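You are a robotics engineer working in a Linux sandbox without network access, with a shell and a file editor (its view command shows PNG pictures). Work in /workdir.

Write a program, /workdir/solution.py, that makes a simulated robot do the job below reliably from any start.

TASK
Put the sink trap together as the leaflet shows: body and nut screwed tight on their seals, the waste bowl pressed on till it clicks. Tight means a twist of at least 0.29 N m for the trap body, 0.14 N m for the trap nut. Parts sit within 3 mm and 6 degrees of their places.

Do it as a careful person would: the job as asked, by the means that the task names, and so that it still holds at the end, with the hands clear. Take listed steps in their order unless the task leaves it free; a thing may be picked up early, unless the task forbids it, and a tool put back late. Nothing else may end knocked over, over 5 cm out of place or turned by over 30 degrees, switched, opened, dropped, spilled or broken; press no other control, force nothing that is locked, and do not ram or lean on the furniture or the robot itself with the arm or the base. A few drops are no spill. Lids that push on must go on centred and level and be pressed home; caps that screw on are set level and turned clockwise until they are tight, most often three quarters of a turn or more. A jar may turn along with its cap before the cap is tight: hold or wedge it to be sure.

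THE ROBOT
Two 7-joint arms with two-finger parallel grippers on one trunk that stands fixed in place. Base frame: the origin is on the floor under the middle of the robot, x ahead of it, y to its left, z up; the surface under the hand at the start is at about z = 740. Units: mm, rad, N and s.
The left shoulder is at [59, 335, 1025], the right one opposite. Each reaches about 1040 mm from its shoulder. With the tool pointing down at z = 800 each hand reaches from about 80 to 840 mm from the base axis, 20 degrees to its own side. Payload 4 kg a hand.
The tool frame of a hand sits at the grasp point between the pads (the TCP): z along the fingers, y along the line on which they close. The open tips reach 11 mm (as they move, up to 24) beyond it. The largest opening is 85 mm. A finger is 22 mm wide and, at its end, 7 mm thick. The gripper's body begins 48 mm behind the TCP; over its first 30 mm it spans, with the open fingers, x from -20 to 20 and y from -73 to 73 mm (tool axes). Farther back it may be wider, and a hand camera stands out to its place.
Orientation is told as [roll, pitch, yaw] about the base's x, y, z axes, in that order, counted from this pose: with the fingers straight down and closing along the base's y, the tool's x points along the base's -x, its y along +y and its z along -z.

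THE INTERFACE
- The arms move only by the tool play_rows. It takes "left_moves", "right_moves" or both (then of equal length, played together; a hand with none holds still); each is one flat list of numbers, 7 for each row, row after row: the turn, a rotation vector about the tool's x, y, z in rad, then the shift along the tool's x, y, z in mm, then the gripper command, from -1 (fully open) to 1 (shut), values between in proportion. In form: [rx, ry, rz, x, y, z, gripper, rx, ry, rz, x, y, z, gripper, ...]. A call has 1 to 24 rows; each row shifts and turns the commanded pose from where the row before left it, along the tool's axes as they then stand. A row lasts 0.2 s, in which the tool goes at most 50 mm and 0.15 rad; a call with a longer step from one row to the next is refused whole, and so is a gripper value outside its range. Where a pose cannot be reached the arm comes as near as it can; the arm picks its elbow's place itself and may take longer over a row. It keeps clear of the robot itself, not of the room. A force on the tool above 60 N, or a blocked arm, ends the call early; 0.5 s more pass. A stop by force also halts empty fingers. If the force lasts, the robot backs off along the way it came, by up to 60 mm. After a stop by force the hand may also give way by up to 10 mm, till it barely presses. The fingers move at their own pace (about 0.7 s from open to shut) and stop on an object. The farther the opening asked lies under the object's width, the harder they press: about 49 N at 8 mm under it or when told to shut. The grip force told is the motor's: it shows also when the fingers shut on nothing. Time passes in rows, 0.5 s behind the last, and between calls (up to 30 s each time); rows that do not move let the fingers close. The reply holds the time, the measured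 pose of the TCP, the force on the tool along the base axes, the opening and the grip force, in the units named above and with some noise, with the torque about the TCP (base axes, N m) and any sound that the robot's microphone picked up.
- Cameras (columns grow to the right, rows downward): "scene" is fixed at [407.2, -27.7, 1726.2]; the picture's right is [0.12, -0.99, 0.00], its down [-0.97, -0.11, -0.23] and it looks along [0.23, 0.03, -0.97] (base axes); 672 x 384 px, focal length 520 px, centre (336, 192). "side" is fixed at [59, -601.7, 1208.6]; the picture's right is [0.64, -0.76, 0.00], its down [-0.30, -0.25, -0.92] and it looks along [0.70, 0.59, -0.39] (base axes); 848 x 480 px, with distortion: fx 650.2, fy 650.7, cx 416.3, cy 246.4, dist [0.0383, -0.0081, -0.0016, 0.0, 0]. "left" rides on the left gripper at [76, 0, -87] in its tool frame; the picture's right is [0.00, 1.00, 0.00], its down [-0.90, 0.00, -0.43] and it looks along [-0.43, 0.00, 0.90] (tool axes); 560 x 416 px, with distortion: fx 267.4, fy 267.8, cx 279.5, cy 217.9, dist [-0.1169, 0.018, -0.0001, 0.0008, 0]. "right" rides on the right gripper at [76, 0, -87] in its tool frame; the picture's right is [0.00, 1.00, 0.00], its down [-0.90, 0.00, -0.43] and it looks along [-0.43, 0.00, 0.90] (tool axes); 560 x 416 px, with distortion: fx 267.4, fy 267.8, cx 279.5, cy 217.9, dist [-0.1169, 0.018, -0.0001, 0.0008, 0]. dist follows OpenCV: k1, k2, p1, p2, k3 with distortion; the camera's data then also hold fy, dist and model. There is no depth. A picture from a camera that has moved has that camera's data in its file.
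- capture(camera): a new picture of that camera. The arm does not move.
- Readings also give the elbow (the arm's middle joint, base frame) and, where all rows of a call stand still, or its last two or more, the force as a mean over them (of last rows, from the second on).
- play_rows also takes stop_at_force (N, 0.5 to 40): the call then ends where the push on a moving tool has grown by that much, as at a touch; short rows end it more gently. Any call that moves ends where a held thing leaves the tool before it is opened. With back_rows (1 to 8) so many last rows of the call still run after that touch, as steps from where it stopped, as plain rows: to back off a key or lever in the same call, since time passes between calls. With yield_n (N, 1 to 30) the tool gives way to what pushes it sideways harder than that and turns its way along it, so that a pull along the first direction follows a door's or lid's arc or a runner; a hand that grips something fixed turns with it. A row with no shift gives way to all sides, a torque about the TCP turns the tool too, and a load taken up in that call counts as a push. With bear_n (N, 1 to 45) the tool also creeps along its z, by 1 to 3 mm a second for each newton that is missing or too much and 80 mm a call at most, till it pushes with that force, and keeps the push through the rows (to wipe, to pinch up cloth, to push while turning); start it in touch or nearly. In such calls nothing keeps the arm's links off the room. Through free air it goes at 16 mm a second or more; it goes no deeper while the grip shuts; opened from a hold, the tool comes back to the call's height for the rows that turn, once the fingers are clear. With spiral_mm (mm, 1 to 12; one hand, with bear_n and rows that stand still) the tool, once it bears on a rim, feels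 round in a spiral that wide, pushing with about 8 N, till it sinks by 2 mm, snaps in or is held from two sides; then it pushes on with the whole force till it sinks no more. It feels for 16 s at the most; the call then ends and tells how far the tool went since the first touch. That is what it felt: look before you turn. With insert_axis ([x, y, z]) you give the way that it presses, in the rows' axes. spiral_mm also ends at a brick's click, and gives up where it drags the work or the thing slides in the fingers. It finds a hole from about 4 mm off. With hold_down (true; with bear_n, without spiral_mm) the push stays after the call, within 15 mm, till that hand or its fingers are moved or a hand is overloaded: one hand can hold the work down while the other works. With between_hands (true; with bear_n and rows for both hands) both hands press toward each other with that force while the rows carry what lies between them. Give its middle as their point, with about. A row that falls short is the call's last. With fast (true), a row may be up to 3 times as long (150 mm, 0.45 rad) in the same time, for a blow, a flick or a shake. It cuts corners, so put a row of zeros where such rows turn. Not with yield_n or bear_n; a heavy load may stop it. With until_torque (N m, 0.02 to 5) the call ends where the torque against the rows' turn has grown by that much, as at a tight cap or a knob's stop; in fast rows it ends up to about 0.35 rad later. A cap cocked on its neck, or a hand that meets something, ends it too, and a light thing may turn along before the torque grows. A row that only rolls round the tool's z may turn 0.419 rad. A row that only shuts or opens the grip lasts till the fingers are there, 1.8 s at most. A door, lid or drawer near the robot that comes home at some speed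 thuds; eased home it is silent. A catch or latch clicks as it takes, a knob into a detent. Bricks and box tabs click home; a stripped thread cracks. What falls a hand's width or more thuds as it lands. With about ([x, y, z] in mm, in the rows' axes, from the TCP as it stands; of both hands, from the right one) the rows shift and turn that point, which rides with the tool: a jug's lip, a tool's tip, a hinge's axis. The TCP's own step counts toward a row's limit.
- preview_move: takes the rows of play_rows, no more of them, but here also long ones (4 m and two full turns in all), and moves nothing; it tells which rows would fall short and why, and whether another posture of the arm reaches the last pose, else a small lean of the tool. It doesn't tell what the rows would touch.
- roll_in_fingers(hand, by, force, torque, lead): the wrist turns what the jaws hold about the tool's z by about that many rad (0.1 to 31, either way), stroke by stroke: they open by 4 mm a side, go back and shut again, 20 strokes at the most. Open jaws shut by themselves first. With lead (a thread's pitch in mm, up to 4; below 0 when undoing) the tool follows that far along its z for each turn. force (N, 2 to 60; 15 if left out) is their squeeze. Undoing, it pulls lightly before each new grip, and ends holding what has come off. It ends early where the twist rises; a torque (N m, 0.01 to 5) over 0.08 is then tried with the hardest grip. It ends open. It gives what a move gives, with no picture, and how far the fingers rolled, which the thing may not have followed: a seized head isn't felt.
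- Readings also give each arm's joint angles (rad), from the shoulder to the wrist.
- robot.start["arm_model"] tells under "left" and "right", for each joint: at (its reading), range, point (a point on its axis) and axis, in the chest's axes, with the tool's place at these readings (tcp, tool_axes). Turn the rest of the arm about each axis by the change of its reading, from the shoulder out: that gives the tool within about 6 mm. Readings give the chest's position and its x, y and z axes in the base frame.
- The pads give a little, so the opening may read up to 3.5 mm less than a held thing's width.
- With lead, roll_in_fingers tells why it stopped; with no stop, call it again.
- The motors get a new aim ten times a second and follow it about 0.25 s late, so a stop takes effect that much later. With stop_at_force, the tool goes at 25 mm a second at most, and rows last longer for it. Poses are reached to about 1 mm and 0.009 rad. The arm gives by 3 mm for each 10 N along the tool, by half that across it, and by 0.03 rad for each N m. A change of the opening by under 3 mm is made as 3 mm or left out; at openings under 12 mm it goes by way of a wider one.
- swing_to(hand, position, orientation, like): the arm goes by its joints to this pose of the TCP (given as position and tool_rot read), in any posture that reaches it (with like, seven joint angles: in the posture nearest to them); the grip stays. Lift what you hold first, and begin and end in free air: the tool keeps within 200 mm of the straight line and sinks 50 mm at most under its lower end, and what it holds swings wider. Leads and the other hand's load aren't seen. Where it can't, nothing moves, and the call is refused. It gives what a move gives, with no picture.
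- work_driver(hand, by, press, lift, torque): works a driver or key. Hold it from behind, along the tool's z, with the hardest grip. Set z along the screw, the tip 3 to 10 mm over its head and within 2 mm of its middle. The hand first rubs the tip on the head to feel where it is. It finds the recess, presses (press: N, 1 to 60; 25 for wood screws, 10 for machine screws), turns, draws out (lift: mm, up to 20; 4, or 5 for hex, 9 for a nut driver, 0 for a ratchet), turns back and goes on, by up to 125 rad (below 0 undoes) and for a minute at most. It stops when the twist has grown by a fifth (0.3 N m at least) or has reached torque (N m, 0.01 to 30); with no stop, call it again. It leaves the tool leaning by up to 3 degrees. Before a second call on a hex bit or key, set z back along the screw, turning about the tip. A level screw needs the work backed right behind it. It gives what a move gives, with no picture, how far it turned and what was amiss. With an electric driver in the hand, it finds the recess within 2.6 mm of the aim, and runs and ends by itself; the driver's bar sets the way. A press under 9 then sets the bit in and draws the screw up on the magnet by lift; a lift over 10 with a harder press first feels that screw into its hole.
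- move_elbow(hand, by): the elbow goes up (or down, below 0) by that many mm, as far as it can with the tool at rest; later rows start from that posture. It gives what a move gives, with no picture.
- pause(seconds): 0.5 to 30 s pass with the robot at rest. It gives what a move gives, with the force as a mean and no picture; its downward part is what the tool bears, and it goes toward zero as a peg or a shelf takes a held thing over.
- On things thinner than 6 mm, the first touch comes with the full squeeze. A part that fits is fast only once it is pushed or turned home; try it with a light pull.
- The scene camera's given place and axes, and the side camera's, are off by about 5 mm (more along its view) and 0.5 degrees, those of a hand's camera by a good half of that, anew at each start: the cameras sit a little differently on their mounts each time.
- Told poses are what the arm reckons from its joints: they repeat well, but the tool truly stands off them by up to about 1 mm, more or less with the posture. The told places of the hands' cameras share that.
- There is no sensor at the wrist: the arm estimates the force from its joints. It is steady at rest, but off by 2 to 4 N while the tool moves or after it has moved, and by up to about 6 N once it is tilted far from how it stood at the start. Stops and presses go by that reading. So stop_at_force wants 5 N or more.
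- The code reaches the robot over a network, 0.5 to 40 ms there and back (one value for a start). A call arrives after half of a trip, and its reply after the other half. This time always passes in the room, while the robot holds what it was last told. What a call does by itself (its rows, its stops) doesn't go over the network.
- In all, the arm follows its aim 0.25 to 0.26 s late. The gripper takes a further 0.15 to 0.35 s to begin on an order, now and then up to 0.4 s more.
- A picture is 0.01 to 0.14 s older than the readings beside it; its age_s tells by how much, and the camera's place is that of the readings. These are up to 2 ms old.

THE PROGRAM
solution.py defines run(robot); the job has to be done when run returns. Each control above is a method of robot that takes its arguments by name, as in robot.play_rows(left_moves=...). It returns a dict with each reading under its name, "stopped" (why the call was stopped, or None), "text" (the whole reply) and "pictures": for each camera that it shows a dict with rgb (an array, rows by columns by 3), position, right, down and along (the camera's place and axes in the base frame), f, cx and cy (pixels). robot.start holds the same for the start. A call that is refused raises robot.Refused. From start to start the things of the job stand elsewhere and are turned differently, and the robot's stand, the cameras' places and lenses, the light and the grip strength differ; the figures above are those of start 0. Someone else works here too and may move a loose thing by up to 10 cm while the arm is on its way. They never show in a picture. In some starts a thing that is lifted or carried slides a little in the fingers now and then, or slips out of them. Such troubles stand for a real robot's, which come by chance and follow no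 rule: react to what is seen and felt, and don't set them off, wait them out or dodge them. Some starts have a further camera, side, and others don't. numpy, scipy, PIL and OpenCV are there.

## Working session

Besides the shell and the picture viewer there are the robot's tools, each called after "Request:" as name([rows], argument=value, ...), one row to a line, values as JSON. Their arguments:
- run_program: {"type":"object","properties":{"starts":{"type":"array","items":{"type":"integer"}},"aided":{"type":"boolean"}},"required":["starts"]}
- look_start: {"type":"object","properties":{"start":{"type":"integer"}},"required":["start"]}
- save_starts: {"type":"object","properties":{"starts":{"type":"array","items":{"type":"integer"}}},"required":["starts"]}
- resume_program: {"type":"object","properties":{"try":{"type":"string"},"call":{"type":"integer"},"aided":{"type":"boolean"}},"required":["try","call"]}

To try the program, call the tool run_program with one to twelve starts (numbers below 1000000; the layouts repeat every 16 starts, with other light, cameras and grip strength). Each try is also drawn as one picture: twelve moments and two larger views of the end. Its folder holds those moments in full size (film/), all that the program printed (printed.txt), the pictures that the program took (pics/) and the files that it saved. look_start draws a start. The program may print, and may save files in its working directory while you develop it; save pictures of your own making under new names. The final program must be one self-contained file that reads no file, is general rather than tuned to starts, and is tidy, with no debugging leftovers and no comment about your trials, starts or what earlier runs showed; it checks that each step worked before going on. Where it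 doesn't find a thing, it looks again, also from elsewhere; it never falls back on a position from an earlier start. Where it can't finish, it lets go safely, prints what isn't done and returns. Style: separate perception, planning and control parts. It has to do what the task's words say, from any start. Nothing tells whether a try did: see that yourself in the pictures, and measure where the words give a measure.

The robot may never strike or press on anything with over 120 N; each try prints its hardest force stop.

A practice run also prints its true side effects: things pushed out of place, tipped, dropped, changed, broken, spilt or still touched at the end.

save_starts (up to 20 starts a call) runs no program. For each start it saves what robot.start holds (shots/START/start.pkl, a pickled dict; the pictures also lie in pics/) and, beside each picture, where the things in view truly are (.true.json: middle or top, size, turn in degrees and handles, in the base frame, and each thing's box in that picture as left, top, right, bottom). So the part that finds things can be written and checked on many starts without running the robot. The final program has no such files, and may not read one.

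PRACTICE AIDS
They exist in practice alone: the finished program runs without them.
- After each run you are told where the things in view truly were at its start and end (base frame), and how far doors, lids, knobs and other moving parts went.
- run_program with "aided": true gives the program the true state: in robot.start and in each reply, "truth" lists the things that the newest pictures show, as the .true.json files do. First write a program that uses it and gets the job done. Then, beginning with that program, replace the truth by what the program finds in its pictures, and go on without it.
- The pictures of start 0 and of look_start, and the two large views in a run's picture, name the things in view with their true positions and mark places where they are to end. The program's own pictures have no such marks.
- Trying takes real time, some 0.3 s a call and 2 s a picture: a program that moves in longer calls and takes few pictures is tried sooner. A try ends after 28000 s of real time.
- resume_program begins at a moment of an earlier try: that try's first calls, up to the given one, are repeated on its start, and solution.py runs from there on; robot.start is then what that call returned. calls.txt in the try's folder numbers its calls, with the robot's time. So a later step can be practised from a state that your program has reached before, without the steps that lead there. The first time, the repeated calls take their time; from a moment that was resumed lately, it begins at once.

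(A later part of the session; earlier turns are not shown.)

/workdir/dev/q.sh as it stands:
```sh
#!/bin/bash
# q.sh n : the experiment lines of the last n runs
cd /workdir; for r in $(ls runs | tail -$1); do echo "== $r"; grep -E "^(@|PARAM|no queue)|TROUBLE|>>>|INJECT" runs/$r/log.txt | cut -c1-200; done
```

```bash
cd /workdir && cp dev/final_d.py solution.py; bash dev/q.sh 6
```

```text
== 096_start1
[ 25   42.8] INJECT drop trap cup 2/7 [492.6 -39.9 788.9] bottom 762 gap 0.0
[ 25   42.8] TROUBLE the trap cup was let go
[ 25   42.8] >>> set out cup: the trap cup was let go
@   shut cup seal Grasp sq wall tilt 0 hand 0 bite 0 tips 752.8 gap 5.6
[ 93  176.3] INJECT drop cup seal 13/14 [480.1  34.5 770.5] bottom 768 gap 0.0
[ 93  176.3] TROUBLE the cup seal was let go
[ 93  176.3] >>> fit cup seal: the cup seal was let go
@   shut cup seal Raised ns wall tilt 20 hand 0 bite 4.9 tips 755.1 gap 6.4
@   shut cup seal Grasp sq wall tilt 0 hand 0 bite 0 tips 740.7 gap 5.6
[327  558.0] >>> The trap body is tight: 0.56 N m.
@   shut pipe seal Grasp sq wall tilt 0 hand 0 bite 0 tips 752.2 gap 7.3
[444  720.6] INJECT drop trap nut 14/23 [ 465.3 -111.3  911.6] bottom 901 gap 0.0
[444  720.6] TROUBLE the trap nut was let go
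[444  720.6] >>> fit nut: the trap nut was let go
[506  900.5] >>> The trap nut is tight: 0.55 N m.
[566  987.8] INJECT drop waste strainer 19/27 [482.3 -81.5 954.1] bottom 946 gap 0.0
[566  987.8] TROUBLE the waste strainer was let go
[566  987.8] >>> fit strainer: the waste strainer was let go
[633 1091.9] INJECT drop waste stopper 23/28 [447.1 -80.1 969.6] bottom 954 gap 0.0
[633 1091.9] TROUBLE the waste stopper was let go
[633 1091.9] >>> fit stopper: the waste stopper was let go
[688 1172.8] >>> The trap is put together.
== 096_start10
[ 25   41.3] INJECT drop trap cup 6/8 [426.2   1.6 788.6] bottom 761 gap 0.0
[ 25   41.3] TROUBLE the trap cup was let go
[ 25   41.3] >>> set out cup: the trap cup was let go
@   shut cup seal Grasp sq wall tilt 0 hand 0 bite 0 tips 753.0 gap 5.6
[132  214.2] INJECT drop trap body 12/23 [485.1  61.6 797.7] bottom 761 gap 0.0
[132  214.2] TROUBLE the trap body was let go
[132  214.2] >>> fit body: the trap body was let go
[270  442.2] >>> The trap body is tight: 0.61 N m.
[304  488.7] INJECT drop dip pipe 16/22 [469.1  28.9 911.3] bottom 861 gap 0.0
[304  488.7] TROUBLE the dip pipe was let go
[304  488.7] >>> fit pipe: the dip pipe was let go
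@   shut dip pipe Grasp ns  tilt 90 hand 0 bite 0 tips 752.5 gap 32.0
@   shut dip pipe Grasp ns  tilt 90 hand 51 bite 0 tips 752.4 gap 31.2
@   shut pipe seal Grasp sq wall tilt 0 hand 0 bite 0 tips 753.2 gap 6.8
[413  671.6] INJECT drop pipe seal 22/25 [435.3  26.6 928.8] bottom 926 gap 0.0
[413  671.6] TROUBLE the pipe seal was let go
[413  671.6] >>> fit pipe seal: the pipe seal was let go
@   shut pipe seal Grasp sq wall tilt 0 hand 0 bite 0 tips 741.6 gap 7.2
[480  798.9] INJECT drop pipe seal 16/19 [420.9  23.8 926.6] bottom 924 gap 0.0
[480  798.9] TROUBLE the pipe seal was let go
[480  798.9] >>> fit pipe seal: the pipe seal was let go
@   shut pipe seal Grasp sq wall tilt 0 hand 0 bite 0 tips 741.5 gap 7.2
[619 1032.8] INJECT drop trap nut 12/21 [474.7 -69.6 885.6] bottom 875 gap 0.0
[619 1032.8] TROUBLE the trap nut was let go
[619 1032.8] >>> fit nut: the trap nut was let go
[675 1209.0] >>> The trap nut is tight: 0.36 N m.
[693 1241.2] INJECT drop waste bowl 27/30 [438.  -21.9 946.7] bottom 926 gap 0.0
[693 1241.2] TROUBLE the waste bowl was let go
[693 1241.2] >>> fit bowl: the waste bowl was let go
@   shut waste bowl Grasp ns  tilt 179 hand 40 bite 0 tips 751.9 gap 52.0
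@   shut waste bowl Grasp ns  tilt 75 hand 29 bite 0 tips 764.4 gap 57.6
[811 1452.6] TROUBLE the waste strainer is no longer where it was
[811 1452.6] >>> fit strainer: the waste strainer is no longer where it was
[871 1543.2] INJECT drop waste stopper 22/27 [458.  -65.6 970.6] bottom 955 gap 0.0
[871 1543.2] TROUBLE the waste stopper was let go
[871 1543.2] >>> fit stopper: the waste stopper was let go
[889 1576.2] TROUBLE the fingers met something on their way round the waste stopper
[889 1576.2] >>> fit stopper: the fingers met something on their way round the waste stopper
[936 1664.6] >>> The trap is put together.
== 096_start12
[ 26   44.1] INJECT drop trap cup 4/9 [499.5   7.1 789.3] bottom 762 gap 0.0
[ 26   44.1] TROUBLE the trap cup was let go
[ 26   44.1] >>> set out cup: the trap cup was let go
@   shut cup seal Grasp sq wall tilt 0 hand 0 bite 0 tips 752.8 gap 5.5
[ 99  180.1] INJECT drop cup seal 14/17 [437.3  20.4 809.3] bottom 807 gap 0.0
[ 99  180.1] TROUBLE the cup seal was let go
[ 99  180.1] >>> fit cup seal: the cup seal was let go
@   shut cup seal Grasp sq wall tilt 0 hand 0 bite 0 tips 740.6 gap 5.5
[172  279.1] INJECT drop trap body 9/25 [651.7 210.9 859.1] bottom 822 gap 0.0
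[172  279.1] TROUBLE the trap body was let go
[172  279.1] >>> fit body: the trap body was let go
[203  360.8] INJECT drop trap body 25/28 [419.8  -6.5 865.6] bottom 829 gap 0.0
[203  360.8] TROUBLE the trap body was let go
[203  360.8] >>> fit body: the trap body was let go
[210  366.3] TROUBLE the trap is not where it was
[210  366.3] >>> fit body: the trap is not where it was
@   shut trap body Grasp ns  tilt 95 hand 40 bite 0 tips 761.2 gap 38.2
[417  775.7] >>> The trap body is tight: 0.57 N m.
@   shut pipe seal Grasp sq wall tilt 0 hand 0 bite 0 tips 753.6 gap 7.0
[562  960.7] INJECT drop trap nut 10/21 [480.  -63.5 822.4] bottom 811 gap 0.0
[562  960.7] TROUBLE the trap nut was let go
[562  960.7] >>> fit nut: the trap nut was let go
[624 1143.8] >>> The trap nut is tight: 0.42 N m.
[677 1225.3] INJECT drop waste strainer 14/26 [502.2 -66.9 848.8] bottom 840 gap 0.0
[677 1225.3] TROUBLE the waste strainer was let go
[677 1225.3] >>> fit strainer: the waste strainer was let go
[765 1345.5] >>> The trap is put together.
== 096_start3
[ 51  105.0] TROUBLE the cup did not show clearly from all sides
[ 51  105.0] >>> set out cup: the cup did not show clearly from all sides
@   shut cup seal Grasp sq wall tilt 0 hand 0 bite 0 tips 753.8 gap 5.4
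[272  445.2] >>> The trap body is tight: 0.71 N m.
[306  491.6] INJECT drop dip pipe 12/23 [465.7  37.  811.9] bottom 762 gap 30.9
[309  493.5] TROUBLE the dip pipe does not sit in the fingers as it should
[309  493.5] >>> fit pipe: the dip pipe does not sit in the fingers as it should
@   shut dip pipe Grasp ns  tilt 90 hand 51 bite 0 tips 758.1 gap 31.3
@   shut pipe seal Grasp sq wall tilt 0 hand 0 bite 0 tips 753.6 gap 7.1
[435  731.3] INJECT drop pipe seal 17/26 [466.9  88.2 904. ] bottom 901 gap 0.0
[435  731.3] TROUBLE the pipe seal was let go
[435  731.3] >>> fit pipe seal: the pipe seal was let go
@   shut pipe seal Grasp sq wall tilt 0 hand 0 bite 0 tips 741.3 gap 7.1
[554  998.1] >>> The trap nut is tight: 0.47 N m.
[613 1085.7] INJECT drop waste strainer 19/23 [476.5 -28.4 958.8] bottom 950 gap 0.0
[613 1085.7] TROUBLE the waste strainer was let go
[613 1085.7] >>> fit strainer: the waste strainer was let go
[673 1183.3] INJECT drop waste stopper 14/23 [479.5 -81.2 947.4] bottom 931 gap 0.0
[673 1183.3] TROUBLE the waste stopper was let go
[673 1183.3] >>> fit stopper: the waste stopper was let go
[716 1251.0] >>> The trap is put together.
== 096_start6
[ 26   60.0] INJECT drop trap cup 3/10 [518.4 -89.7 789.2] bottom 762 gap 0.0
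[ 26   60.0] TROUBLE the trap cup was let go
[ 26   60.0] >>> set out cup: the trap cup was let go
@   shut cup seal Grasp sq wall tilt 0 hand 0 bite 0 tips 752.6 gap 5.7
[ 95  196.9] INJECT drop cup seal 10/15 [486.3  25.9 809.6] bottom 807 gap 0.0
[ 95  196.9] TROUBLE the cup seal was let go
[ 95  196.9] >>> fit cup seal: the cup seal was let go
@   shut cup seal Grasp sq wall tilt 0 hand 0 bite 0 tips 741.1 gap 5.7
[164  286.1] INJECT drop trap body 8/24 [608.5 131.3 813.9] bottom 777 gap 0.0
[164  286.1] TROUBLE the trap body was let go
[164  286.1] >>> fit body: the trap body was let go
@   shut trap body Grasp ns  tilt 95 hand 17 bite 0 tips 774.9 gap 50.8
[193  358.6] TROUBLE the trap body slipped out of the fingers
[193  358.6] >>> fit body: the trap body slipped out of the fingers
@   shut trap body Grasp ns  tilt 95 hand 17 bite 0 tips 778.3 gap 49.1
@   shut trap body Grasp ns  tilt 96 hand 40 bite 0 tips 761.5 gap 38.0
[381  717.3] >>> The trap body is tight: 0.53 N m.
@   shut pipe seal Grasp sq wall tilt 0 hand 0 bite 0 tips 753.5 gap 6.7
[505  889.5] INJECT drop trap nut 17/26 [469.6 -93.  911. ] bottom 900 gap 0.0
[505  889.5] TROUBLE the trap nut was let go
[505  889.5] >>> fit nut: the trap nut was let go
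[571 1070.5] >>> The trap nut is tight: 0.45 N m.
[590 1101.1] INJECT drop waste bowl 18/34 [485.7 -93.3 799.2] bottom 778 gap 0.0
[590 1101.1] TROUBLE the waste bowl was let go
[590 1101.1] >>> fit bowl: the waste bowl was let go
[653 1196.4] INJECT drop waste strainer 4/29 [ 630.3 -237.   770.6] bottom 762 gap 0.0
[653 1196.4] TROUBLE the waste strainer was let go
[653 1196.4] >>> fit strainer: the waste strainer was let go
[711 1279.4] INJECT drop waste stopper 0/31 [ 595.8 -384.3  777.1] bottom 761 gap 0.0
[711 1279.4] TROUBLE the waste stopper was let go
[711 1279.4] >>> fit stopper: the waste stopper was let go
[763 1352.0] >>> The trap is put together.
== 096_start8
[ 26   45.8] INJECT drop trap cup 9/10 [419.9   0.5 790.3] bottom 763 gap 46.4
[ 26   45.8] TROUBLE the trap cup was let go
[ 26   45.8] >>> set out cup: the trap cup was let go
@   shut cup seal Grasp sq wall tilt 0 hand 0 bite 0 tips 753.7 gap 5.8
[242  373.5] >>> The trap body is tight: 0.46 N m.
[294  436.3] TROUBLE the dip pipe is not in its place
[294  436.3] >>> fit pipe: the dip pipe is not in its place
[322  465.4] TROUBLE the dip pipe is not in its place
[322  465.4] >>> fit pipe: the dip pipe is not in its place
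[353  496.9] TROUBLE the dip pipe is not in its place
[353  496.9] >>> fit pipe: the dip pipe is not in its place
[372  517.3] INJECT drop dip pipe 0/2 [413.2  18.8 918.5] bottom 869 gap 31.7
@   shut pipe seal Grasp sq wall tilt 0 hand 0 bite 0 tips 752.4 gap 7.0
[403  554.8] INJECT drop pipe seal 5/24 [516.2 168.2 766.6] bottom 764 gap 0.0
[403  554.8] TROUBLE the pipe seal was let go
[403  554.8] >>> fit pipe seal: the pipe seal was let go
@   shut pipe seal Raised ns wall tilt 14 hand 0 bite 3.4 tips 751.8 gap 7.0
@   shut pipe seal Grasp sq wall tilt 0 hand 0 bite 0 tips 741.2 gap 6.7
[483  680.7] TROUBLE the pipe seal does not sit on the trap as it should
[483  680.7] >>> fit pipe seal: the pipe seal does not sit on the trap as it should
@   shut pipe seal Grasp sq wall tilt 0 hand 0 bite 0 tips 911.9 gap 7.7
@   shut pipe seal Grasp sq wall tilt 0 hand 0 bite 0 tips 745.5 gap 0.0
[532  761.6] TROUBLE the jaws did not shut on the pipe seal as they should
[532  761.6] >>> fit pipe seal: the jaws did not shut on the pipe seal as they should
@   shut pipe seal Grasp sq wall tilt 0 hand 0 bite 0 tips 740.3 gap 6.7
[582  826.0] TROUBLE the pipe seal does not go down to its seat
[582  826.0] >>> fit pipe seal: the pipe seal does not go down to its seat
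@   shut pipe seal Grasp sq wall tilt 0 hand 0 bite 0 tips 911.3 gap 8.3
@   shut pipe seal Grasp sq wall tilt 0 hand 0 bite 0 tips 740.9 gap 6.7
[739 1050.8] TROUBLE the pipe seal does not go down to its seat
[739 1050.8] >>> fit pipe seal: the pipe seal does not go down to its seat
[808 1148.2] TROUBLE the pipe seal does not go down to its seat
[808 1148.2] >>> fit pipe seal: the pipe seal does not go down to its seat
[888 1254.7] TROUBLE the pipe seal does not go down to its seat
[888 1254.7] >>> fit pipe seal: the pipe seal does not go down to its seat
[961 1355.8] TROUBLE the pipe seal does not go down to its seat
[961 1355.8] >>> fit pipe seal: the pipe seal does not go down to its seat
[967 1367.8] >>> Not done: fit pipe seal, fit nut, fit bowl, fit strainer, fit stopper, stand clear
```

```bash
cd /workdir; cmp solution.py dev/final_d.py && echo "solution = final_d"; grep -vE "^   !" runs/096_start8/log.txt | cut -c1-250 | sed -n 1,140p
```

```text
solution = final_d
[  1    1.0] ===== get_ready
[  9   11.6]   search 007l,009r 0.8s: seal 0.78 [568.  190.7 745.1] tilt0.0 err[-3.  -0.3 -6.5] tt0
[  9   11.6]   search 007l,009r 0.9s: seal 0.74 [599.3 285.2 743.1] tilt0.0 err[-2.7  3.2 -9.1] tt0
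[  9   11.6]   search 007l,009r 1.2s: nut 0.85 [ 578.8 -203.6  738.9] tilt0.0 err[-4.2 -2.6 -5.2] tt0 || nut 0.50 [ 832.9 -145.9  742.3] tilt0.0 err[249.9  55.1  -1.8] tt0
[  9   11.6]   search 007l,009r 6.0s: body 0.73 [683.2 250.8 744.2] tilt0.0 sp-109 err[-5.2  1.1  0.2] tt0 || body 0.32 [ 779.3 -153.3  741.8] tilt0.0 sp-4 err[ 108.8 -391.2   -2.2] tt0
[  9   11.6]   search 007l,009r 1.5s: cup 0.78 [627.  -31.2 738.2] tilt0.0 err[-5.  -3.2 -1.8] tt0 || cup 0.40 [ 658.2 -198.2  741.4] tilt0.0 err[  26.2 -170.2    1.4] tt0
[  9   11.6]   search 007l,009r 1.0s: bowl 0.60 [ 680.7 -289.3  740.1] tilt0.0 err[-5.3 -2.3 -4. ] tt0 || bowl 0.23 [ 700.5 -293.6  742. ] tilt0.0 err[14.5 -6.6 -2.1] tt0
[  9   11.6]   search 007l,009r 1.9s: pipe 0.67 [659.2 144.7 742.6] tilt0.0 err[-1.8 -0.3 -1.5] tt0 || pipe 0.39 [ 631.9 -198.9  742.3] tilt0.0 err[ -29.1 -343.9   -1.8] tt0
[  9   11.6]   search 007l,009r 2.4s: strainer 0.75 [ 673.2 -199.1  741.1] tilt0.0 err[-4.8 -4.1 -2.4] tt0 || strainer 0.43 [ 827.7 -146.8  741.9] tilt0.0 err[149.7  48.2  -1.6] tt0
[  9   11.6]   search 007l,009r 0.9s: stopper 0.66 [ 585.4 -298.3  740.5] tilt0.0 err[-4.6 -1.3 -3.6] tt0 || stopper 0.40 [ 833.8 -146.7  742.2] tilt0.0 err[243.8 150.3  -1.9] tt0
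[ 10   22.8] ===== set_out_cup
[ 13   28.1]   find_near 013r 0.1s: cup 0.81 [628.6 -30.9 734.7] tilt0.0 err[-3.4 -2.9 -5.3] tt0
[ 15   28.9]   find_near 015r 0.1s: cup 0.80 [628.8 -31.1 735.8] tilt0.0 err[-3.2 -3.1 -4.2] tt0
[ 19   34.5]   find_near 019r 0.0s: cup 0.75 [628.8 -30.8 735.6] tilt0.0 err[-3.2 -2.8 -4.4] tt0
[ 26   45.8] INJECT drop trap cup 9/10 [419.9   0.5 790.3] bottom 763 gap 46.4
[ 26   45.8] TROUBLE the trap cup was let go
[ 26   45.8] >>> set out cup: the trap cup was let go
[ 32   52.6] ===== set_out_cup
[ 39   63.9]   search 035l,037l,039l 3.7s: cup 0.80 [430.4   2.6 741.1] tilt0.0 err[-5.6  1.6  1.1] tt0 || cup 0.37 [405.   -7.9 767.5] tilt90.8 err[-6.1  1.4  0.1] tt0
[ 39   63.9]   d_leaning 035l,037l,039l 0.6s: cup 0.81 [430.5   2.2 740.4] tilt0.5 err[-5.2  1.3  0.4] tt0
[ 39   63.9]   d_leaning 035l,037l,039l 0.6s: cup 0.34 [408.8  -7.2 767.4] tilt98.5 err[-2.6  2.3 -3.6] tt0
[ 48   91.2]   calibrate [-2.21, 3.24, 2.54] [-0.22, 0.13, 0.09] 0.75
[ 51  101.8]   find_near 051r 0.0s: cup 0.80 [433.4  -2.7 735.2] tilt0.0 err[-2.6 -3.7 -4.8] tt0
[ 60  124.0]   calibrate [3.4, 4.87, -5.3] [0.07, -0.07, 0.01] 0.73
[ 61  125.9] ===== fit_cup_seal
[ 66  139.4]   find_near 066l 0.0s: seal 0.90 [570.8 190.3 752. ] tilt0.0 err[-0.2 -0.7  0.4] tt0
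[ 71  146.6]   find_near 071l 0.0s: seal 0.75 [570.8 190.8 751.8] tilt0.0 err[-0.2 -0.2  0.2] tt0
@   shut cup seal Grasp sq wall tilt 0 hand 0 bite 0 tips 753.7 gap 5.8
[ 78  155.4]   _and_load 077l,078r 0.2s: trap 0.68 [435.7   1.5 739.7] tilt0.0 err[-0.3  0.5 -0.3] tt0 || seal 0.77 [432.3  -2.7 807.6] tilt0.3 err[ 0.3  0.3 -1.1] tt0
[ 84  159.1]   _and_load 083l,084r 0.2s: trap 0.66 [435.1   1.2 739.7] tilt0.0 err[-0.9  0.2 -0.3] tt0 || seal 0.76 [436.2   1.1 799.4] tilt0.1 err[ 0.2  0.1 -1.2] tt1
[ 87  160.0]   _and_load 086l,087r 0.2s: trap 0.69 [435.5   1.7 739.6] tilt0.0 err[-0.5  0.7 -0.4] tt0 || seal 0.74 [435.2   1.8 797.4] tilt0.3 err[ 0.2 -0.2 -1.2] tt1
[ 92  163.8]   and_rider 091l,092r 0.2s: trap 0.76 [435.6   1.1 739.7] tilt0.0 err[-0.4  0.1 -0.3] tt0 || seal 0.82 [436.1   1.5 788.8] tilt4.3 err[ 0.1  0.3 -0.9] tt4
[106  180.8]   and_rider 105l,106r 0.3s: trap 0.59 [434.8   0.5 739.9] tilt0.0 err[-1.2  0.5 -0.1] tt0 || seal 0.64 [435.7   0.1 773.4] tilt1.8 err[-1.2  0.1 -3.3] tt0
[107  182.2] ===== fit_body
[109  186.1]   find_near 109l 0.4s: body 0.74 [687.9 249.6 743.5] tilt0.0 sp-109 err[-0.5 -0.1 -0.5] tt0
[114  191.7]   find_near 114l 0.6s: body 0.69 [688.  250.6 743.8] tilt0.0 sp-109 err[-0.4  0.8 -0.2] tt0
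[123  204.8]   _and_load 122l,123r 0.4s: trap 0.49 [434.9  -4.4 739.8] tilt0.0 err[-1.1 -4.4 -0.2] tt0 || body 0.52 [433.8   0.2 804.6] tilt0.5 sp-109 err[-0.4  0.7 -3.3] tt0
[130  209.0]   _and_load 129l,130r 0.4s: trap 0.49 [434.4  -5.  739.9] tilt0.0 err[-1.6 -5.  -0.1] tt0 || body 0.54 [434.9  -3.9 798.1] tilt0.4 sp-109 err[-1.3  0.1 -4. ] tt0
[133  210.1]   _and_load 132l,133r 0.4s: trap 0.55 [436.   -3.3 739.9] tilt0.0 err[-0.  -3.3 -0.1] tt0 || body 0.60 [435.6  -4.5 799.1] tilt0.3 sp-109 err[ 0.4 -0.4 -2.9] tt0
[138  212.8]   _and_load 137l,138r 0.4s: trap 0.55 [435.7  -2.5 739.9] tilt0.0 err[-0.3 -2.5 -0.1] tt0 || body 0.62 [435.4  -3.6 798.5] tilt0.2 sp-109 err[ 0.   0.6 -1.5] tt1
[141  213.9]   _and_load 140l,141r 0.4s: trap 0.48 [434.5  -5.1 739.8] tilt0.0 err[-1.5 -5.1 -0.2] tt0 || body 0.55 [435.1  -3.6 796.8] tilt0.4 sp-109 err[-1.4 -0.1 -4.1] tt1
[144  215.3]   _and_load 143l,144r 0.4s: trap 0.55 [435.8  -2.9 739.9] tilt0.0 err[-0.2 -2.9 -0.1] tt0 || body 0.61 [435.2  -4.2 799.1] tilt0.4 sp-109 err[ 0.1 -0.2 -1.9] tt0
[147  216.7]   _and_load 146l,147r 0.5s: trap 0.55 [435.9  -3.2 739.9] tilt0.0 err[-0.1 -3.2 -0.1] tt0 || body 0.62 [435.6  -2.4 797.9] tilt0.4 sp-109 err[ 0.5  0.7 -2.1] tt0
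[153  225.1]   and_rider 152l,153r 0.9s: trap 0.54 [434.7  -8.5 739.9] tilt0.0 err[-1.3 -5.5 -0.1] tt0 || body 0.48 [433.9  -8.4 787.8] tilt1.2 sp-108 err[-1.6 -4.9 -1.9] tt0
[164  246.1]   and_rider 163l,164r 0.7s: trap 0.52 [429.1 -18.8 740. ] tilt0.0 err[-1.9 -1.8  0. ] tt0 || body 0.58 [429.  -18.7 784.2] tilt0.7 sp11 err[-1.2 -1.3 -4. ] tt0
[175  267.1]   and_rider 174l,175r 1.4s: trap 0.53 [429.9 -25.1 740.1] tilt0.0 err[-1.1 -2.1  0.1] tt0 || body 0.54 [429.9 -25.2 782.7] tilt0.4 sp130 err[-1.6 -1.9 -3.2] tt0
[186  288.1]   and_rider 185l,186r 0.8s: trap 0.50 [431.2 -31.5 740. ] tilt0.0 err[-0.8 -1.5  0. ] tt0 || body 0.59 [431.3 -31.4 781.3] tilt0.6 sp-109 err[-0.8 -1.2 -3.6] tt0
[197  309.3]   and_rider 196l,197r 0.7s: trap 0.57 [430.7 -36.7 740.3] tilt0.0 err[-2.3 -0.7  0.3] tt0 || body 0.57 [430.7 -37.4 778.1] tilt0.2 sp8 err[-1.8 -1.7 -4.9] tt0
[208  330.0]   and_rider 207l,208r 0.8s: trap 0.59 [428.5 -42.2 740.2] tilt0.0 err[-0.5 -1.2  0.2] tt0 || body 0.45 [428.4 -43.  780. ] tilt1.0 sp128 err[ 0.4 -0.8 -1.1] tt0
[209  331.8] ===== tighten_body
[214  334.8]   find_near 213l,214r 0.2s: trap 0.52 [428.9 -41.5 740.3] tilt0.0 sp128 err[-0.1 -0.5  0.3] tt0
[242  373.5] >>> The trap body is tight: 0.46 N m.
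[243  374.6] ===== turn_spout_away
[247  376.5]   find_near 246l,247r 0.4s: trap 0.44 [428.7 -43.4 739.8] tilt0.0 sp123 err[-1.3 -3.4 -0.2] tt0
[259  394.7]   find_near 258l,259r 0.2s: trap 0.52 [416.8  -1.5 739.9] tilt0.0 sp-84 err[-0.2  0.5 -0.1] tt0
[262  401.8] ===== fit_pipe
[265  406.1]   find_near 265l 0.0s: pipe 0.67 [661.9 145.2 742.5] tilt0.0 err[ 0.9  0.2 -1.6] tt0
[270  410.0]   find_near 270l 0.0s: pipe 0.62 [661.7 145.6 743.4] tilt0.0 err[ 0.7  0.6 -0.7] tt0
[278  421.8]   _and_load 277l,278r 0.5s: trap 0.50 [416.1  -1.9 740. ] tilt0.0 sp-84 err[-0.9  0.1  0. ] tt0 || pipe 0.72 [416.7  -1.1 867.6] tilt0.6 err[ 0.3  0.  -1.5] tt0
[283  424.9]   _and_load 282l,283r 0.5s: trap 0.50 [416.3  -2.  740. ] tilt0.0 sp-84 err[-0.7 -0.  -0. ] tt0 || pipe 0.68 [416.4  -2.7 858.1] tilt0.4 err[ 0.4  0.6 -1. ] tt1
[286  426.1]   _and_load 285l,286r 0.5s: trap 0.51 [415.9  -1.9 739.9] tilt0.0 sp-84 err[-1.1  0.1 -0.1] tt0 || pipe 0.69 [416.5  -2.4 859. ] tilt0.5 err[ 0.1  0.6 -2.1] tt1
[289  427.4]   _and_load 288l,289r 0.5s: trap 0.51 [416.   -1.6 739.9] tilt0.0 sp-84 err[-1.   0.4 -0.1] tt0 || pipe 0.68 [416.1  -1.7 858.6] tilt0.3 err[ 0.   0.  -1.5] tt1
[294  436.3]   and_rider 293l,294r 0.3s: trap 0.51 [415.1  -1.6 739.8] tilt0.0 sp-83 err[-1.9  0.4 -0.2] tt0 || pipe 0.46 [415.1  -2.  813.1] tilt0.8 err[-1.5 -0.4  2. ] tt0
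[294  436.3] TROUBLE the dip pipe is not in its place
[294  436.3] >>> fit pipe: the dip pipe is not in its place
[297  439.4] ===== fit_pipe
[300  440.2]   and_rider 299l,300r 0.9s: trap 0.51 [416.1  -1.8 739.9] tilt0.0 sp-84 err[-0.9  0.2 -0.1] tt0 || pipe 0.58 [415.9   8.  809.9] tilt5.5 err[-0.3  4.3 -1.4] tt0
[313  454.6]   _and_load 312l,313r 0.5s: trap 0.51 [415.5   7.5 740. ] tilt0.0 sp-84 err[-0.5 -0.5  0. ] tt0 || pipe 0.70 [416.5  -1.8 868.7] tilt0.2 err[ 0.3  0.2 -1.4] tt1
[317  456.9]   _and_load 316l,317r 0.8s: trap 0.48 [415.3   7.6 740. ] tilt0.0 sp-84 err[-0.7 -0.4  0. ] tt0 || pipe 0.69 [414.7   7.5 859.2] tilt0.2 err[ 0.8  0.4 -1.9] tt1
[322  465.4]   and_rider 321l,322r 0.3s: trap 0.50 [414.3   7.5 739.9] tilt0.0 sp-83 err[-1.7 -0.5 -0.1] tt0 || pipe 0.50 [414.3   7.2 813. ] tilt0.7 err[-1.4 -0.3  1.9] tt0
[322  465.4] TROUBLE the dip pipe is not in its place
[322  465.4] >>> fit pipe: the dip pipe is not in its place
[325  468.6] ===== fit_pipe
[329  470.4]   and_rider 328l,329r 1.0s: trap 0.51 [414.7   7.1 740. ] tilt0.0 sp-84 err[-1.3 -0.9 -0. ] tt0 || pipe 0.57 [414.2  18.  810.1] tilt6.2 err[-1.   4.7 -1.3] tt0
[342  485.3]   _and_load 341l,342r 0.5s: trap 0.42 [413.3  15.9 739.7] tilt0.0 sp-83 err[-0.7 -3.1 -0.3] tt0 || pipe 0.74 [414.8   6.9 871. ] tilt0.6 err[ 1.   0.4 -2.1] tt1
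[345  486.9]   _and_load 344l,345r 0.5s: trap 0.48 [413.7  19.3 740. ] tilt0.0 sp-79 err[-0.3  0.3  0. ] tt0 || pipe 0.69 [413.5  15.9 858.7] tilt0.2 err[ 0.4  0.  -1.4] tt1
[348  488.4]   _and_load 347l,348r 0.5s: trap 0.49 [413.3  19.2 740. ] tilt0.0 sp-79 err[-0.7  0.2  0. ] tt0 || pipe 0.71 [413.9  19.  858.1] tilt0.3 err[ 0.7  0.3 -1. ] tt1
[353  496.9]   and_rider 352l,353r 0.5s: trap 0.49 [412.2  18.9 739.9] tilt0.0 sp-78 err[-1.8 -0.1 -0.1] tt0 || pipe 0.51 [412.2  18.7 813.2] tilt0.6 err[-1.4  0.1  2.1] tt0
[353  496.9] TROUBLE the dip pipe is not in its place
[353  496.9] >>> fit pipe: the dip pipe is not in its place
[356  500.0] ===== fit_pipe
[360  501.7]   and_rider 359l,360r 1.0s: trap 0.47 [413.1  18.8 739.9] tilt0.0 sp-79 err[-0.9 -0.2 -0.1] tt0 || pipe 0.60 [413.5  27.2 809.8] tilt4.7 err[-0.   4.2 -1.5] tt0
[372  517.3] INJECT drop dip pipe 0/2 [413.2  18.8 918.5] bottom 869 gap 31.7
[375  518.0]   _and_load 374l,375r 0.5s: trap 0.49 [412.7  27.6 740. ] tilt0.0 sp-78 err[-0.3 -0.4  0. ] tt0 || pipe 0.66 [414.9  18.6 854.2] tilt0.4 err[ 0.2 -0.3 -0.9] tt0
[378  519.7]   _and_load 377l,378r 0.5s: trap 0.47 [412.   27.7 740. ] tilt0.0 sp-78 err[-1.  -0.3  0. ] tt0 || pipe 0.67 [411.9  27.7 857.6] tilt0.5 err[ 0.3 -0.2 -1.5] tt0
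[383  528.2]   and_rider 382l,383r 0.3s: trap 0.46 [411.6  27.1 739.9] tilt0.0 sp-78 err[-1.4 -0.9 -0.1] tt0 || pipe 0.53 [411.5  26.9 812.8] tilt0.4 err[-1.2  0.1  1.7] tt0
[384  529.5] ===== fit_pipe_seal
[387  534.4]   find_near 387l 0.0s: seal 0.83 [602.3 281.  749.8] tilt0.0 err[ 0.3 -1.  -2.4] tt0
[392  541.0]   find_near 392l 0.0s: seal 0.72 [601.3 281.8 751.8] tilt0.0 err[-0.7 -0.2 -0.4] tt0
@   shut pipe seal Grasp sq wall tilt 0 hand 0 bite 0 tips 752.4 gap 7.0
[403  554.8] INJECT drop pipe seal 5/24 [516.2 168.2 766.6] bottom 764 gap 0.0
[403  554.8] TROUBLE the pipe seal was let go
[403  554.8] >>> fit pipe seal: the pipe seal was let go
[407  559.5] ===== fit_pipe_seal
[414  565.9]   search 410l,412l,414l 3.4s: seal 0.73 [552.6 215.3 749.3] tilt20.0 err[-0.1 -0.1  0.9] tt13 || seal 0.67 [554.  215.7 747.7] tilt38.6 err[ 0.3 -0.4 -1.1] tt13
[414  565.9]   d_leaning 410l,412l,414l 0.1s: seal 0.81 [553.1 215.5 748.4] tilt12.1 err[ 0.6 -0.1  0.1] tt13
[414  565.9]   d_leaning 410l,412l,414l 0.1s: seal 0.80 [553.4 215.6 748.2] tilt13.2 err[ 0.8 -0.1 -0.1] tt13
[420  574.2]   search 416l,418l,420l 3.8s: seal 0.89 [551.4 215.6 750.2] tilt15.5 err[-1.1  0.1  1.9] tt13 || seal 0.82 [552.1 215.7 750.5] tilt29.0 err[-1.2 -0.   1.9] tt13
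[420  574.2]   d_leaning 416l,418l,420l 0.2s: seal 0.80 [551.8 215.5 749.6] tilt14.6 err[-0.8 -0.1  1.3] tt13
[420  574.2]   d_leaning 416l,418l,420l 0.2s: seal 0.81 [551.8 215.5 749.4] tilt13.7 err[-0.7 -0.1  1.1] tt13
[426  595.3]   find_near 426l 0.0s: seal 0.66 [552.7 216.5 749.4] tilt13.7 err[0.1 0.8 1.1] tt13
@   shut pipe seal Raised ns wall tilt 14 hand 0 bite 3.4 tips 751.8 gap 7.0
[442  623.5]   search 438l,440l,442l 3.5s: seal 0.74 [376.5 271.8 737. ] tilt0.0 err[-0.5  0.8 -3.2] tt0 || seal 0.54 [373.5 272.5 746.1] tilt13.5 err[-3.   1.   5.8] tt0
[442  623.5]   d_leaning 438l,440l,442l 0.2s: seal 0.67 [376.6 271.5 739.4] tilt4.2 err[-0.6  0.5 -0.8] tt0
[442  623.5]   d_leaning 438l,440l,442l 0.1s: seal 0.67 [376.  271.3 740.9] tilt3.6 err[-1.2  0.4  0.7] tt0
[447  634.9]   find_near 447l 0.0s: seal 0.59 [377.3 271.2 738.4] tilt0.0 err[ 0.3  0.2 -1.8] tt0
@   shut pipe seal Grasp sq wall tilt 0 hand 0 bite 0 tips 741.2 gap 6.7
[457  647.8]   _and_load 456l,457r 0.7s: trap 0.46 [412.6  27.6 740.1] tilt0.0 sp-79 err[-0.4 -0.4  0.1] tt0 || seal 0.63 [413.1  25.9 922.2] tilt1.2 err[ 1.2 -0.  -4. ] tt1
[462  651.2]   _and_load 461l,462r 0.9s: trap 0.51 [412.9  27.8 740. ] tilt0.0 sp-80 err[-0.1 -0.2  0. ] tt0 || seal 0.59 [413.2  27.6 912.7] tilt0.5 err[ 1.2 -0.3 -4.5] tt1
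[467  655.9]   and_rider 466l,467r 0.6s: trap 0.49 [412.6  28.2 740.1] tilt0.0 sp-79 err[-0.4  0.2  0.1] tt0 || seal 0.77 [412.6  28.4 906.3] tilt1.4 err[ 0.6  0.3 -3.9] tt2
[483  680.7]   and_rider 482l,483r 0.6s: trap 0.42 [417.  26. 740.] tilt0.0 sp-80 err[-0.  0. -0.] tt0 || seal 0.30 [417.6  24.3 902.5] tilt29.1 err[ 0.6 -0.7 -3. ] tt25
[483  680.7] TROUBLE the pipe seal does not sit on the trap as it should
[483  680.7] >>> fit pipe seal: the pipe seal does not sit on the trap as it should
[486  684.0] ===== fit_pipe_seal
[489  688.1]   and_rider 488l,489r 0.8s: trap 0.41 [415.3  26.  740. ] tilt0.0 sp-79 err[-1.7  0.  -0. ] tt0 || seal 0.64 [418.2  26.7 902.8] tilt26.6 err[ 0.9  0.5 -2.7] tt25
@   shut pipe seal Grasp sq wall tilt 0 hand 0 bite 0 tips 911.9 gap 7.7
[516  742.2]   find_near 516l 0.0s: seal 0.68 [384.4 141.2 744.3] tilt0.0 err[-0.6  0.2  4.1] tt0
[520  748.2]   find_near 520l 0.1s: seal 0.55 [384.6 141.5 742.6] tilt0.0 err[-0.4  0.5  2.4] tt0
@   shut pipe seal Grasp sq wall tilt 0 hand 0 bite 0 tips 745.5 gap 0.0
[532  761.6] TROUBLE the jaws did not shut on the pipe seal as they should
[532  761.6] >>> fit pipe seal: the jaws did not shut on the pipe seal as they should
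[536  767.0] ===== fit_pipe_seal
[543  774.3]   search 539l,541l,543l 3.5s: seal 0.73 [384.7 141.1 739.3] tilt0.0 err[-0.3  0.1 -0.9] tt0 || seal 0.51 [383.2 140.5 746. ] tilt18.2 err[-1.8  0.3  5.6] tt0
[543  774.3]   d_leaning 539l,541l,543l 0.2s: seal 0.75 [385.6 140.9 738.7] tilt2.5 err[ 0.5 -0.1 -1.5] tt0
[543  774.3]   d_leaning 539l,541l,543l 0.2s: seal 0.74 [385.6 140.9 738.7] tilt2.1 err[ 0.5 -0.1 -1.5] tt0
[549  792.0]   find_near 549l 0.0s: seal 0.62 [384.6 142.1 738.6] tilt0.0 err[-0.4  1.1 -1.6] tt0
@   shut pipe seal Grasp sq wall tilt 0 hand 0 bite 0 tips 740.3 gap 6.7
[564  813.3]   _and_load 563l,564r 0.6s: trap 0.41 [415.5  26.4 740. ] tilt0.0 sp-79 err[-1.5  0.4  0. ] tt0 || seal 0.61 [418.1  26.  921.7] tilt1.2 err[ 1.1  0.  -3.5] tt1
[573  819.3]   _and_load 572l,573r 0.6s: trap 0.45 [415.7  26.6 740. ] tilt0.0 sp-78 err[-1.3  0.6 -0. ] tt0 || seal 0.54 [415.   26.3 912.8] tilt0.4 err[ 1.  -0.7 -3.4] tt0
[577  821.4]   _and_load 576l,577r 0.6s: trap 0.45 [415.6  26.3 740. ] tilt0.0 sp-79 err[-1.4  0.3  0. ] tt0 || seal 0.55 [416.1  26.3 912.9] tilt0.4 err[ 2.  -0.7 -3.3] tt1
[582  826.0]   and_rider 581l,582r 0.5s: trap 0.44 [415.6  26.3 740. ] tilt0.0 sp-79 err[-1.4  0.3 -0. ] tt0 || seal 0.70 [417.8  26.  902.7] tilt29.3 err[ 0.4 -0.2 -2.8] tt29
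[582  826.0] TROUBLE the pipe seal does not go down to its seat
[582  826.0] >>> fit pipe seal: the pipe seal does not go down to its seat
[585  829.5] ===== fit_pipe_seal
[588  830.4]   and_rider 587l,588r 0.9s: trap 0.43 [415.3  26.3 740. ] tilt0.0 sp-78 err[-1.7  0.3  0. ] tt0 || seal 0.70 [417.9  26.6 902.3] tilt30.8 err[ 0.5  0.4 -3.3] tt29
@   shut pipe seal Grasp sq wall tilt 0 hand 0 bite 0 tips 911.3 gap 8.3
[614  882.3]   find_near 614l 0.0s: seal 0.36 [381.7 145.2 754.3] tilt0.0 err[-4.3 -1.8 14.1] tt0
[621  890.5]   search 617l,619l,621l 3.3s: seal 0.75 [386.1 147.5 739.8] tilt0.0 err[ 0.1  0.5 -0.4] tt0 || seal 0.53 [385.6 147.4 744.8] tilt20.8 err[-1.1  1.1  4.4] tt0
[621  890.5]   d_leaning 617l,619l,621l 0.1s: seal 0.79 [386.7 147.5 738.2] tilt3.8 err[ 0.5  0.5 -2. ] tt0
[621  890.5]   d_leaning 617l,619l,621l 0.1s: seal 0.78 [386.7 147.4 738.1] tilt4.6 err[ 0.5  0.5 -2.1] tt0
```

View /workdir/runs/096_start8/film.png

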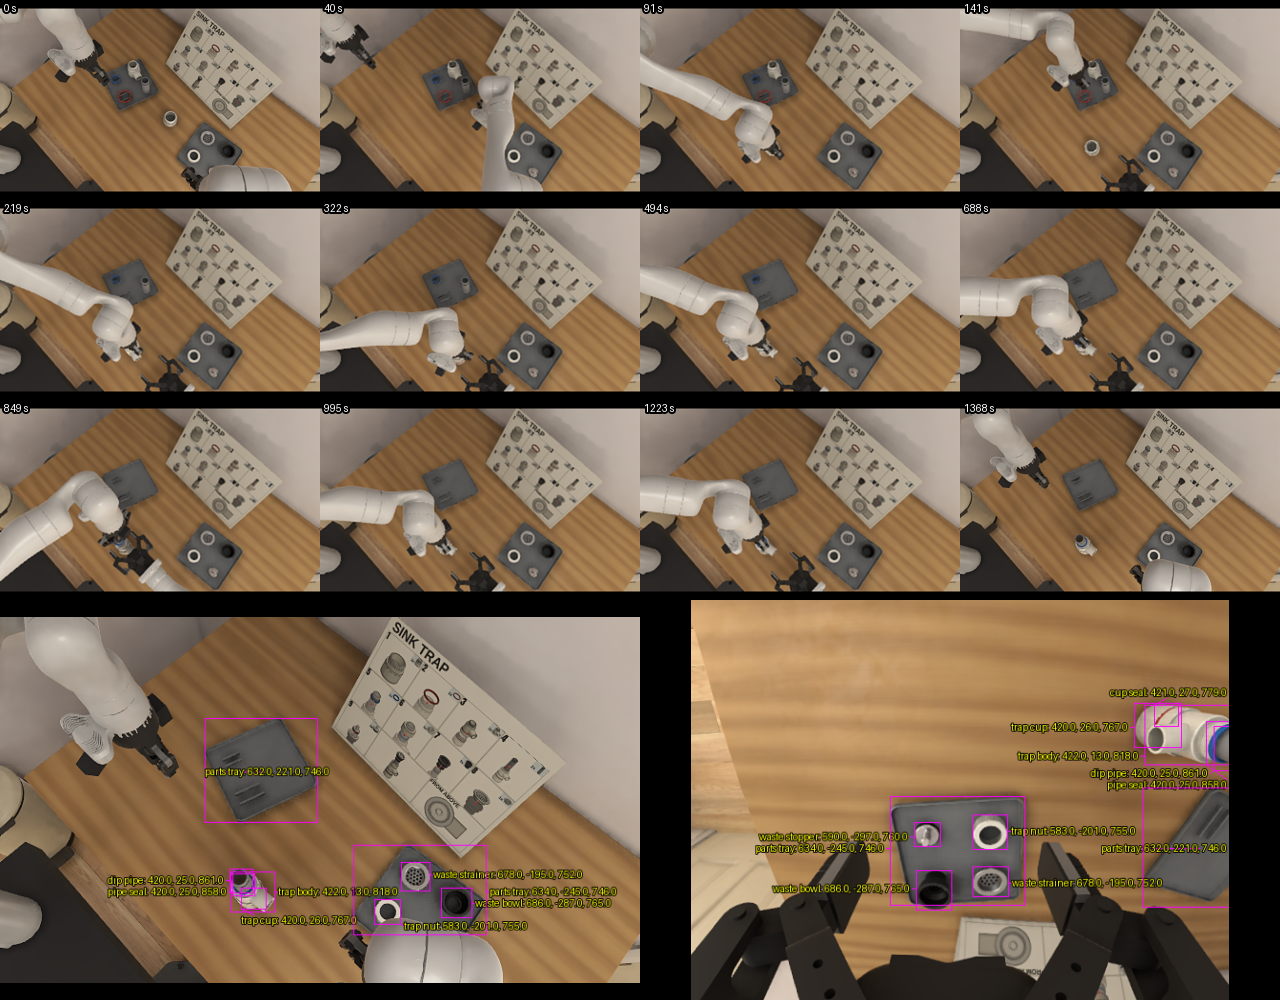

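```bash
cd /workdir && grep -H "calibrate" runs/*_start8/log.txt | cut -c1-170; echo; grep -H "calibrate" runs/09[46]_*/log.txt | cut -c1-170; echo; grep -h "calibrate" runs/*/log.txt | awk '{print $NF}' | sort -n | uniq -c | tr '\n' ';'; ls runs/096_start8 | grep -E "^v0[3-6]" | tr '\n' ' '; sed -n 20,60p dev/vt.py; cat dev/vv.py
```

```text
runs/040_start8/log.txt:[ 39   68.7]   calibrate [3.38, 4.45, -4.97] [0.06, -0.06, -0.03] 0.74
runs/040_start8/log.txt:[ 51   96.0]   calibrate [-2.62, 3.22, 2.56] [-0.22, 0.18, 0.08] 0.74
runs/096_start8/log.txt:[ 48   91.2]   calibrate [-2.21, 3.24, 2.54] [-0.22, 0.13, 0.09] 0.75
runs/096_start8/log.txt:[ 60  124.0]   calibrate [3.4, 4.87, -5.3] [0.07, -0.07, 0.01] 0.73

runs/094_start2/log.txt:[ 37   74.8]   calibrate [2.01, 0.4, 2.68] [-0.11, -0.08, -0.02] 0.7
runs/094_start2/log.txt:[ 49  108.0]   calibrate [2.45, 0.52, 0.52] [0.02, 0.16, 0.08] 0.71
runs/094_start4/log.txt:[ 38   81.1]   calibrate [0.4, -0.65, 1.56] [-0.01, 0.12, 0.07] 0.73
runs/094_start4/log.txt:[ 50  114.4]   calibrate [-0.53, -1.02, 1.77] [0.09, 0.07, -0.0] 0.75
runs/094_start9/log.txt:[ 38   74.9]   calibrate [-1.95, 1.46, -4.05] [0.05, 0.06, 0.02] 0.68
runs/094_start9/log.txt:[ 50  108.1]   calibrate [-3.73, 1.35, -3.52] [-0.18, 0.17, 0.03] 0.64
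runs/096_start1/log.txt:[ 64  112.3]   calibrate [-0.46, 2.33, -4.35] [0.07, -0.03, -0.04] 0.75
runs/096_start1/log.txt:[ 76  145.1]   calibrate [0.12, -0.42, -1.72] [-0.22, 0.09, 0.01] 0.71
runs/096_start10/log.txt:[ 65  105.2]   calibrate [1.5, -0.26, -3.31] [0.03, 0.09, 0.04] 0.74
runs/096_start10/log.txt:[ 77  138.1]   calibrate [2.84, -3.01, -0.06] [0.03, -0.03, -0.05] 0.73
runs/096_start12/log.txt:[ 70  114.9]   calibrate [-0.19, 0.73, -1.62] [-0.04, 0.01, 0.02] 0.74
runs/096_start12/log.txt:[ 82  147.8]   calibrate [-1.54, -1.38, 2.29] [-0.01, 0.17, 0.09] 0.72
runs/096_start3/log.txt:[ 39   72.2]   calibrate [0.53, -0.64, -1.92] [0.0, -0.08, -0.04] 0.68
runs/096_start3/log.txt:[ 51  105.0]   calibrate [-0.28, 5.47, -8.98] [0.0, -0.0, -0.01] 0.03
runs/096_start3/log.txt:[ 98  177.6]   calibrate [3.23, -0.13, -2.15] [-0.23, 0.06, 0.03] 0.7
runs/096_start6/log.txt:[ 65  130.7]   calibrate [2.46, -1.67, -6.01] [-0.37, 0.01, -0.01] 0.68
runs/096_start6/log.txt:[ 77  163.6]   calibrate [-0.84, -2.29, -8.53] [-0.15, -0.14, -0.15] 0.67
runs/096_start8/log.txt:[ 48   91.2]   calibrate [-2.21, 3.24, 2.54] [-0.22, 0.13, 0.09] 0.75
runs/096_start8/log.txt:[ 60  124.0]   calibrate [3.4, 4.87, -5.3] [0.07, -0.07, 0.01] 0.73

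      1 0.02;      1 0.03;      1 0.06;      1 0.07;      2 0.64;      7 0.67;     11 0.68;      8 0.69;      9 0.7;     11 0.71;      9 0.72;     12 0.73;     16 0.74;      6 0.75;      1 0.76;      1 0.77;v035l.pkl v037l.pkl v039l.pkl v041l.pkl v043l.pkl v045l.pkl v047l.pkl v051r.pkl v053r.pkl v055r.pkl v057r.pkl v059r.pkl v066l.pkl         uv = np.concatenate([view.project(p.skin) for p in placeds]); c = (uv.min(0) + uv.max(0)) / 2; r = (uv.max(0) - uv.min(0)).max() / 2 + 15
        box = (c[0] - r, c[1] - r, 2 * r, 2 * r); s = s / (2 * r) if s > 20 else s
    x0, y0, w, h = box
    M = np.array([[s, 0, -x0 * s], [0, s, -y0 * s]], float)
    im = cv2.warpAffine(im, M, (int(round(w * s)), int(round(h * s))), flags=cv2.INTER_CUBIC)
    for p in placeds:
        e = view.edges(p, [o for o in [*others, *placeds] if o is not p])
        if not len(e.local): continue
        uv = view.project(p.pose.to_world(e.local))
        off, cert = view.find_edges(p.part.tone, uv, e.normals, 2)
        for q, o, c, wt in zip(uv, off, cert, e.weights):
            q = (q - [x0, y0]) * s
            col = (0, 255, 0) if c * np.exp(-(o / 1.2) ** 2) > 0.4 else (255, 0, 255)
            cv2.circle(im, (int(q[0] * 16), int(q[1] * 16)), 20 if wt > 0.45 else 12, col, -1, cv2.LINE_AA, 4)
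    if hands:
        for g in view.hands:
            for lo, hi in g.boxes(False):
                for a in range(3):
                    for i in (0, 1):
                        for j in (0, 1):
                            P = np.zeros((12, 3)); P[:, a] = np.linspace(lo[a], hi[a], 12); P[:, (a + 1) % 3] = (lo, hi)[i][(a + 1) % 3]; P[:, (a + 2) % 3] = (lo, hi)[j][(a + 2) % 3]
                            P = g.pose.to_world(P); P = P[view.camera.to_local(P)[:, 2] > 15]
                            if len(P) > 1: cv2.polylines(im, [((view.project(P) - [x0, y0]) * s).astype(np.int32)], False, (0, 255, 255), 1)
    return im
def mosaic(ims, cols, out='/workdir/view/a.png'):
    w = max(i.shape[1] for i in ims); h = max(i.shape[0] for i in ims)
    W = np.zeros((h * ((len(ims) + cols - 1) // cols), w * cols, 3), np.uint8)
    for k, i in enumerate(ims): W[(k // cols) * h:(k // cols) * h + i.shape[0], (k % cols) * w:(k % cols) * w + i.shape[1]] = i
    cv2.imwrite(out, W[:, :, ::-1])
def label(im, text):
    cv2.putText(im, text, (3, 14), 0, 0.45, (0, 0, 0), 3, cv2.LINE_AA); cv2.putText(im, text, (3, 14), 0, 0.45, (255, 255, 0), 1, cv2.LINE_AA); return im
def loadv(f):
    d = pickle.load(open(f, 'rb'))
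    rgb = cv2.imdecode(d['rgb'], cv2.IMREAD_UNCHANGED); p, R = d['camera']
    pic = dict(position=p, right=R[:, 0], down=R[:, 1], along=R[:, 2], f=d['focal'][0], fy=d['focal'][1], cx=d['centre'][0], cy=d['centre'][1], dist=d['dist'], rgb=rgb)
    v = View(pic, [Gripper(Pose(a, b), g) for a, b, g in d['hands']], d['slack']); v.raw = rgb; v.truth = d['truth']; v.tag = os.path.basename(f)[1:-4]
    return v
def loadfits(run):
    out = []; f = open(f'{run}/fits.pkl', 'rb')
    while True:
        try: name, tags, S = pickle.load(f)
"""vv.py [zH rR cN] run tag... : crops of a dev run's views round the top of the trap"""
exec(open('/workdir/dev/vt.py').read())
ims = []; z = 905; r = 45; cols = 6
for a in sys.argv[1:]:
    if '_' in a: run = glob.glob('/workdir/runs/' + a + '*')[0]; continue
    if a[0] == 'z': z = float(a[1:]); continue
    if a[0] == 'r': r = float(a[1:]); continue
    if a[0] == 'c': cols = int(a[1:]); continue
    for f in (sorted(glob.glob(f'{run}/v*[lr].pkl')) if a == 'all' else sorted(glob.glob(f'{run}/v*l.pkl')) if a == 'left' else glob.glob(f'{run}/v{a}*.pkl')):
        v = loadv(f); c = v.project(np.array([420., 0, z]))
        ims.append(label(draw(v, [], box=(c[0] - r, c[1] - r, 2 * r, 2 * r), s=1560 / cols / 2 / r), os.path.basename(run)[:3] + ' ' + os.path.basename(f)[1:-4]))
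mosaic(ims, cols)
```

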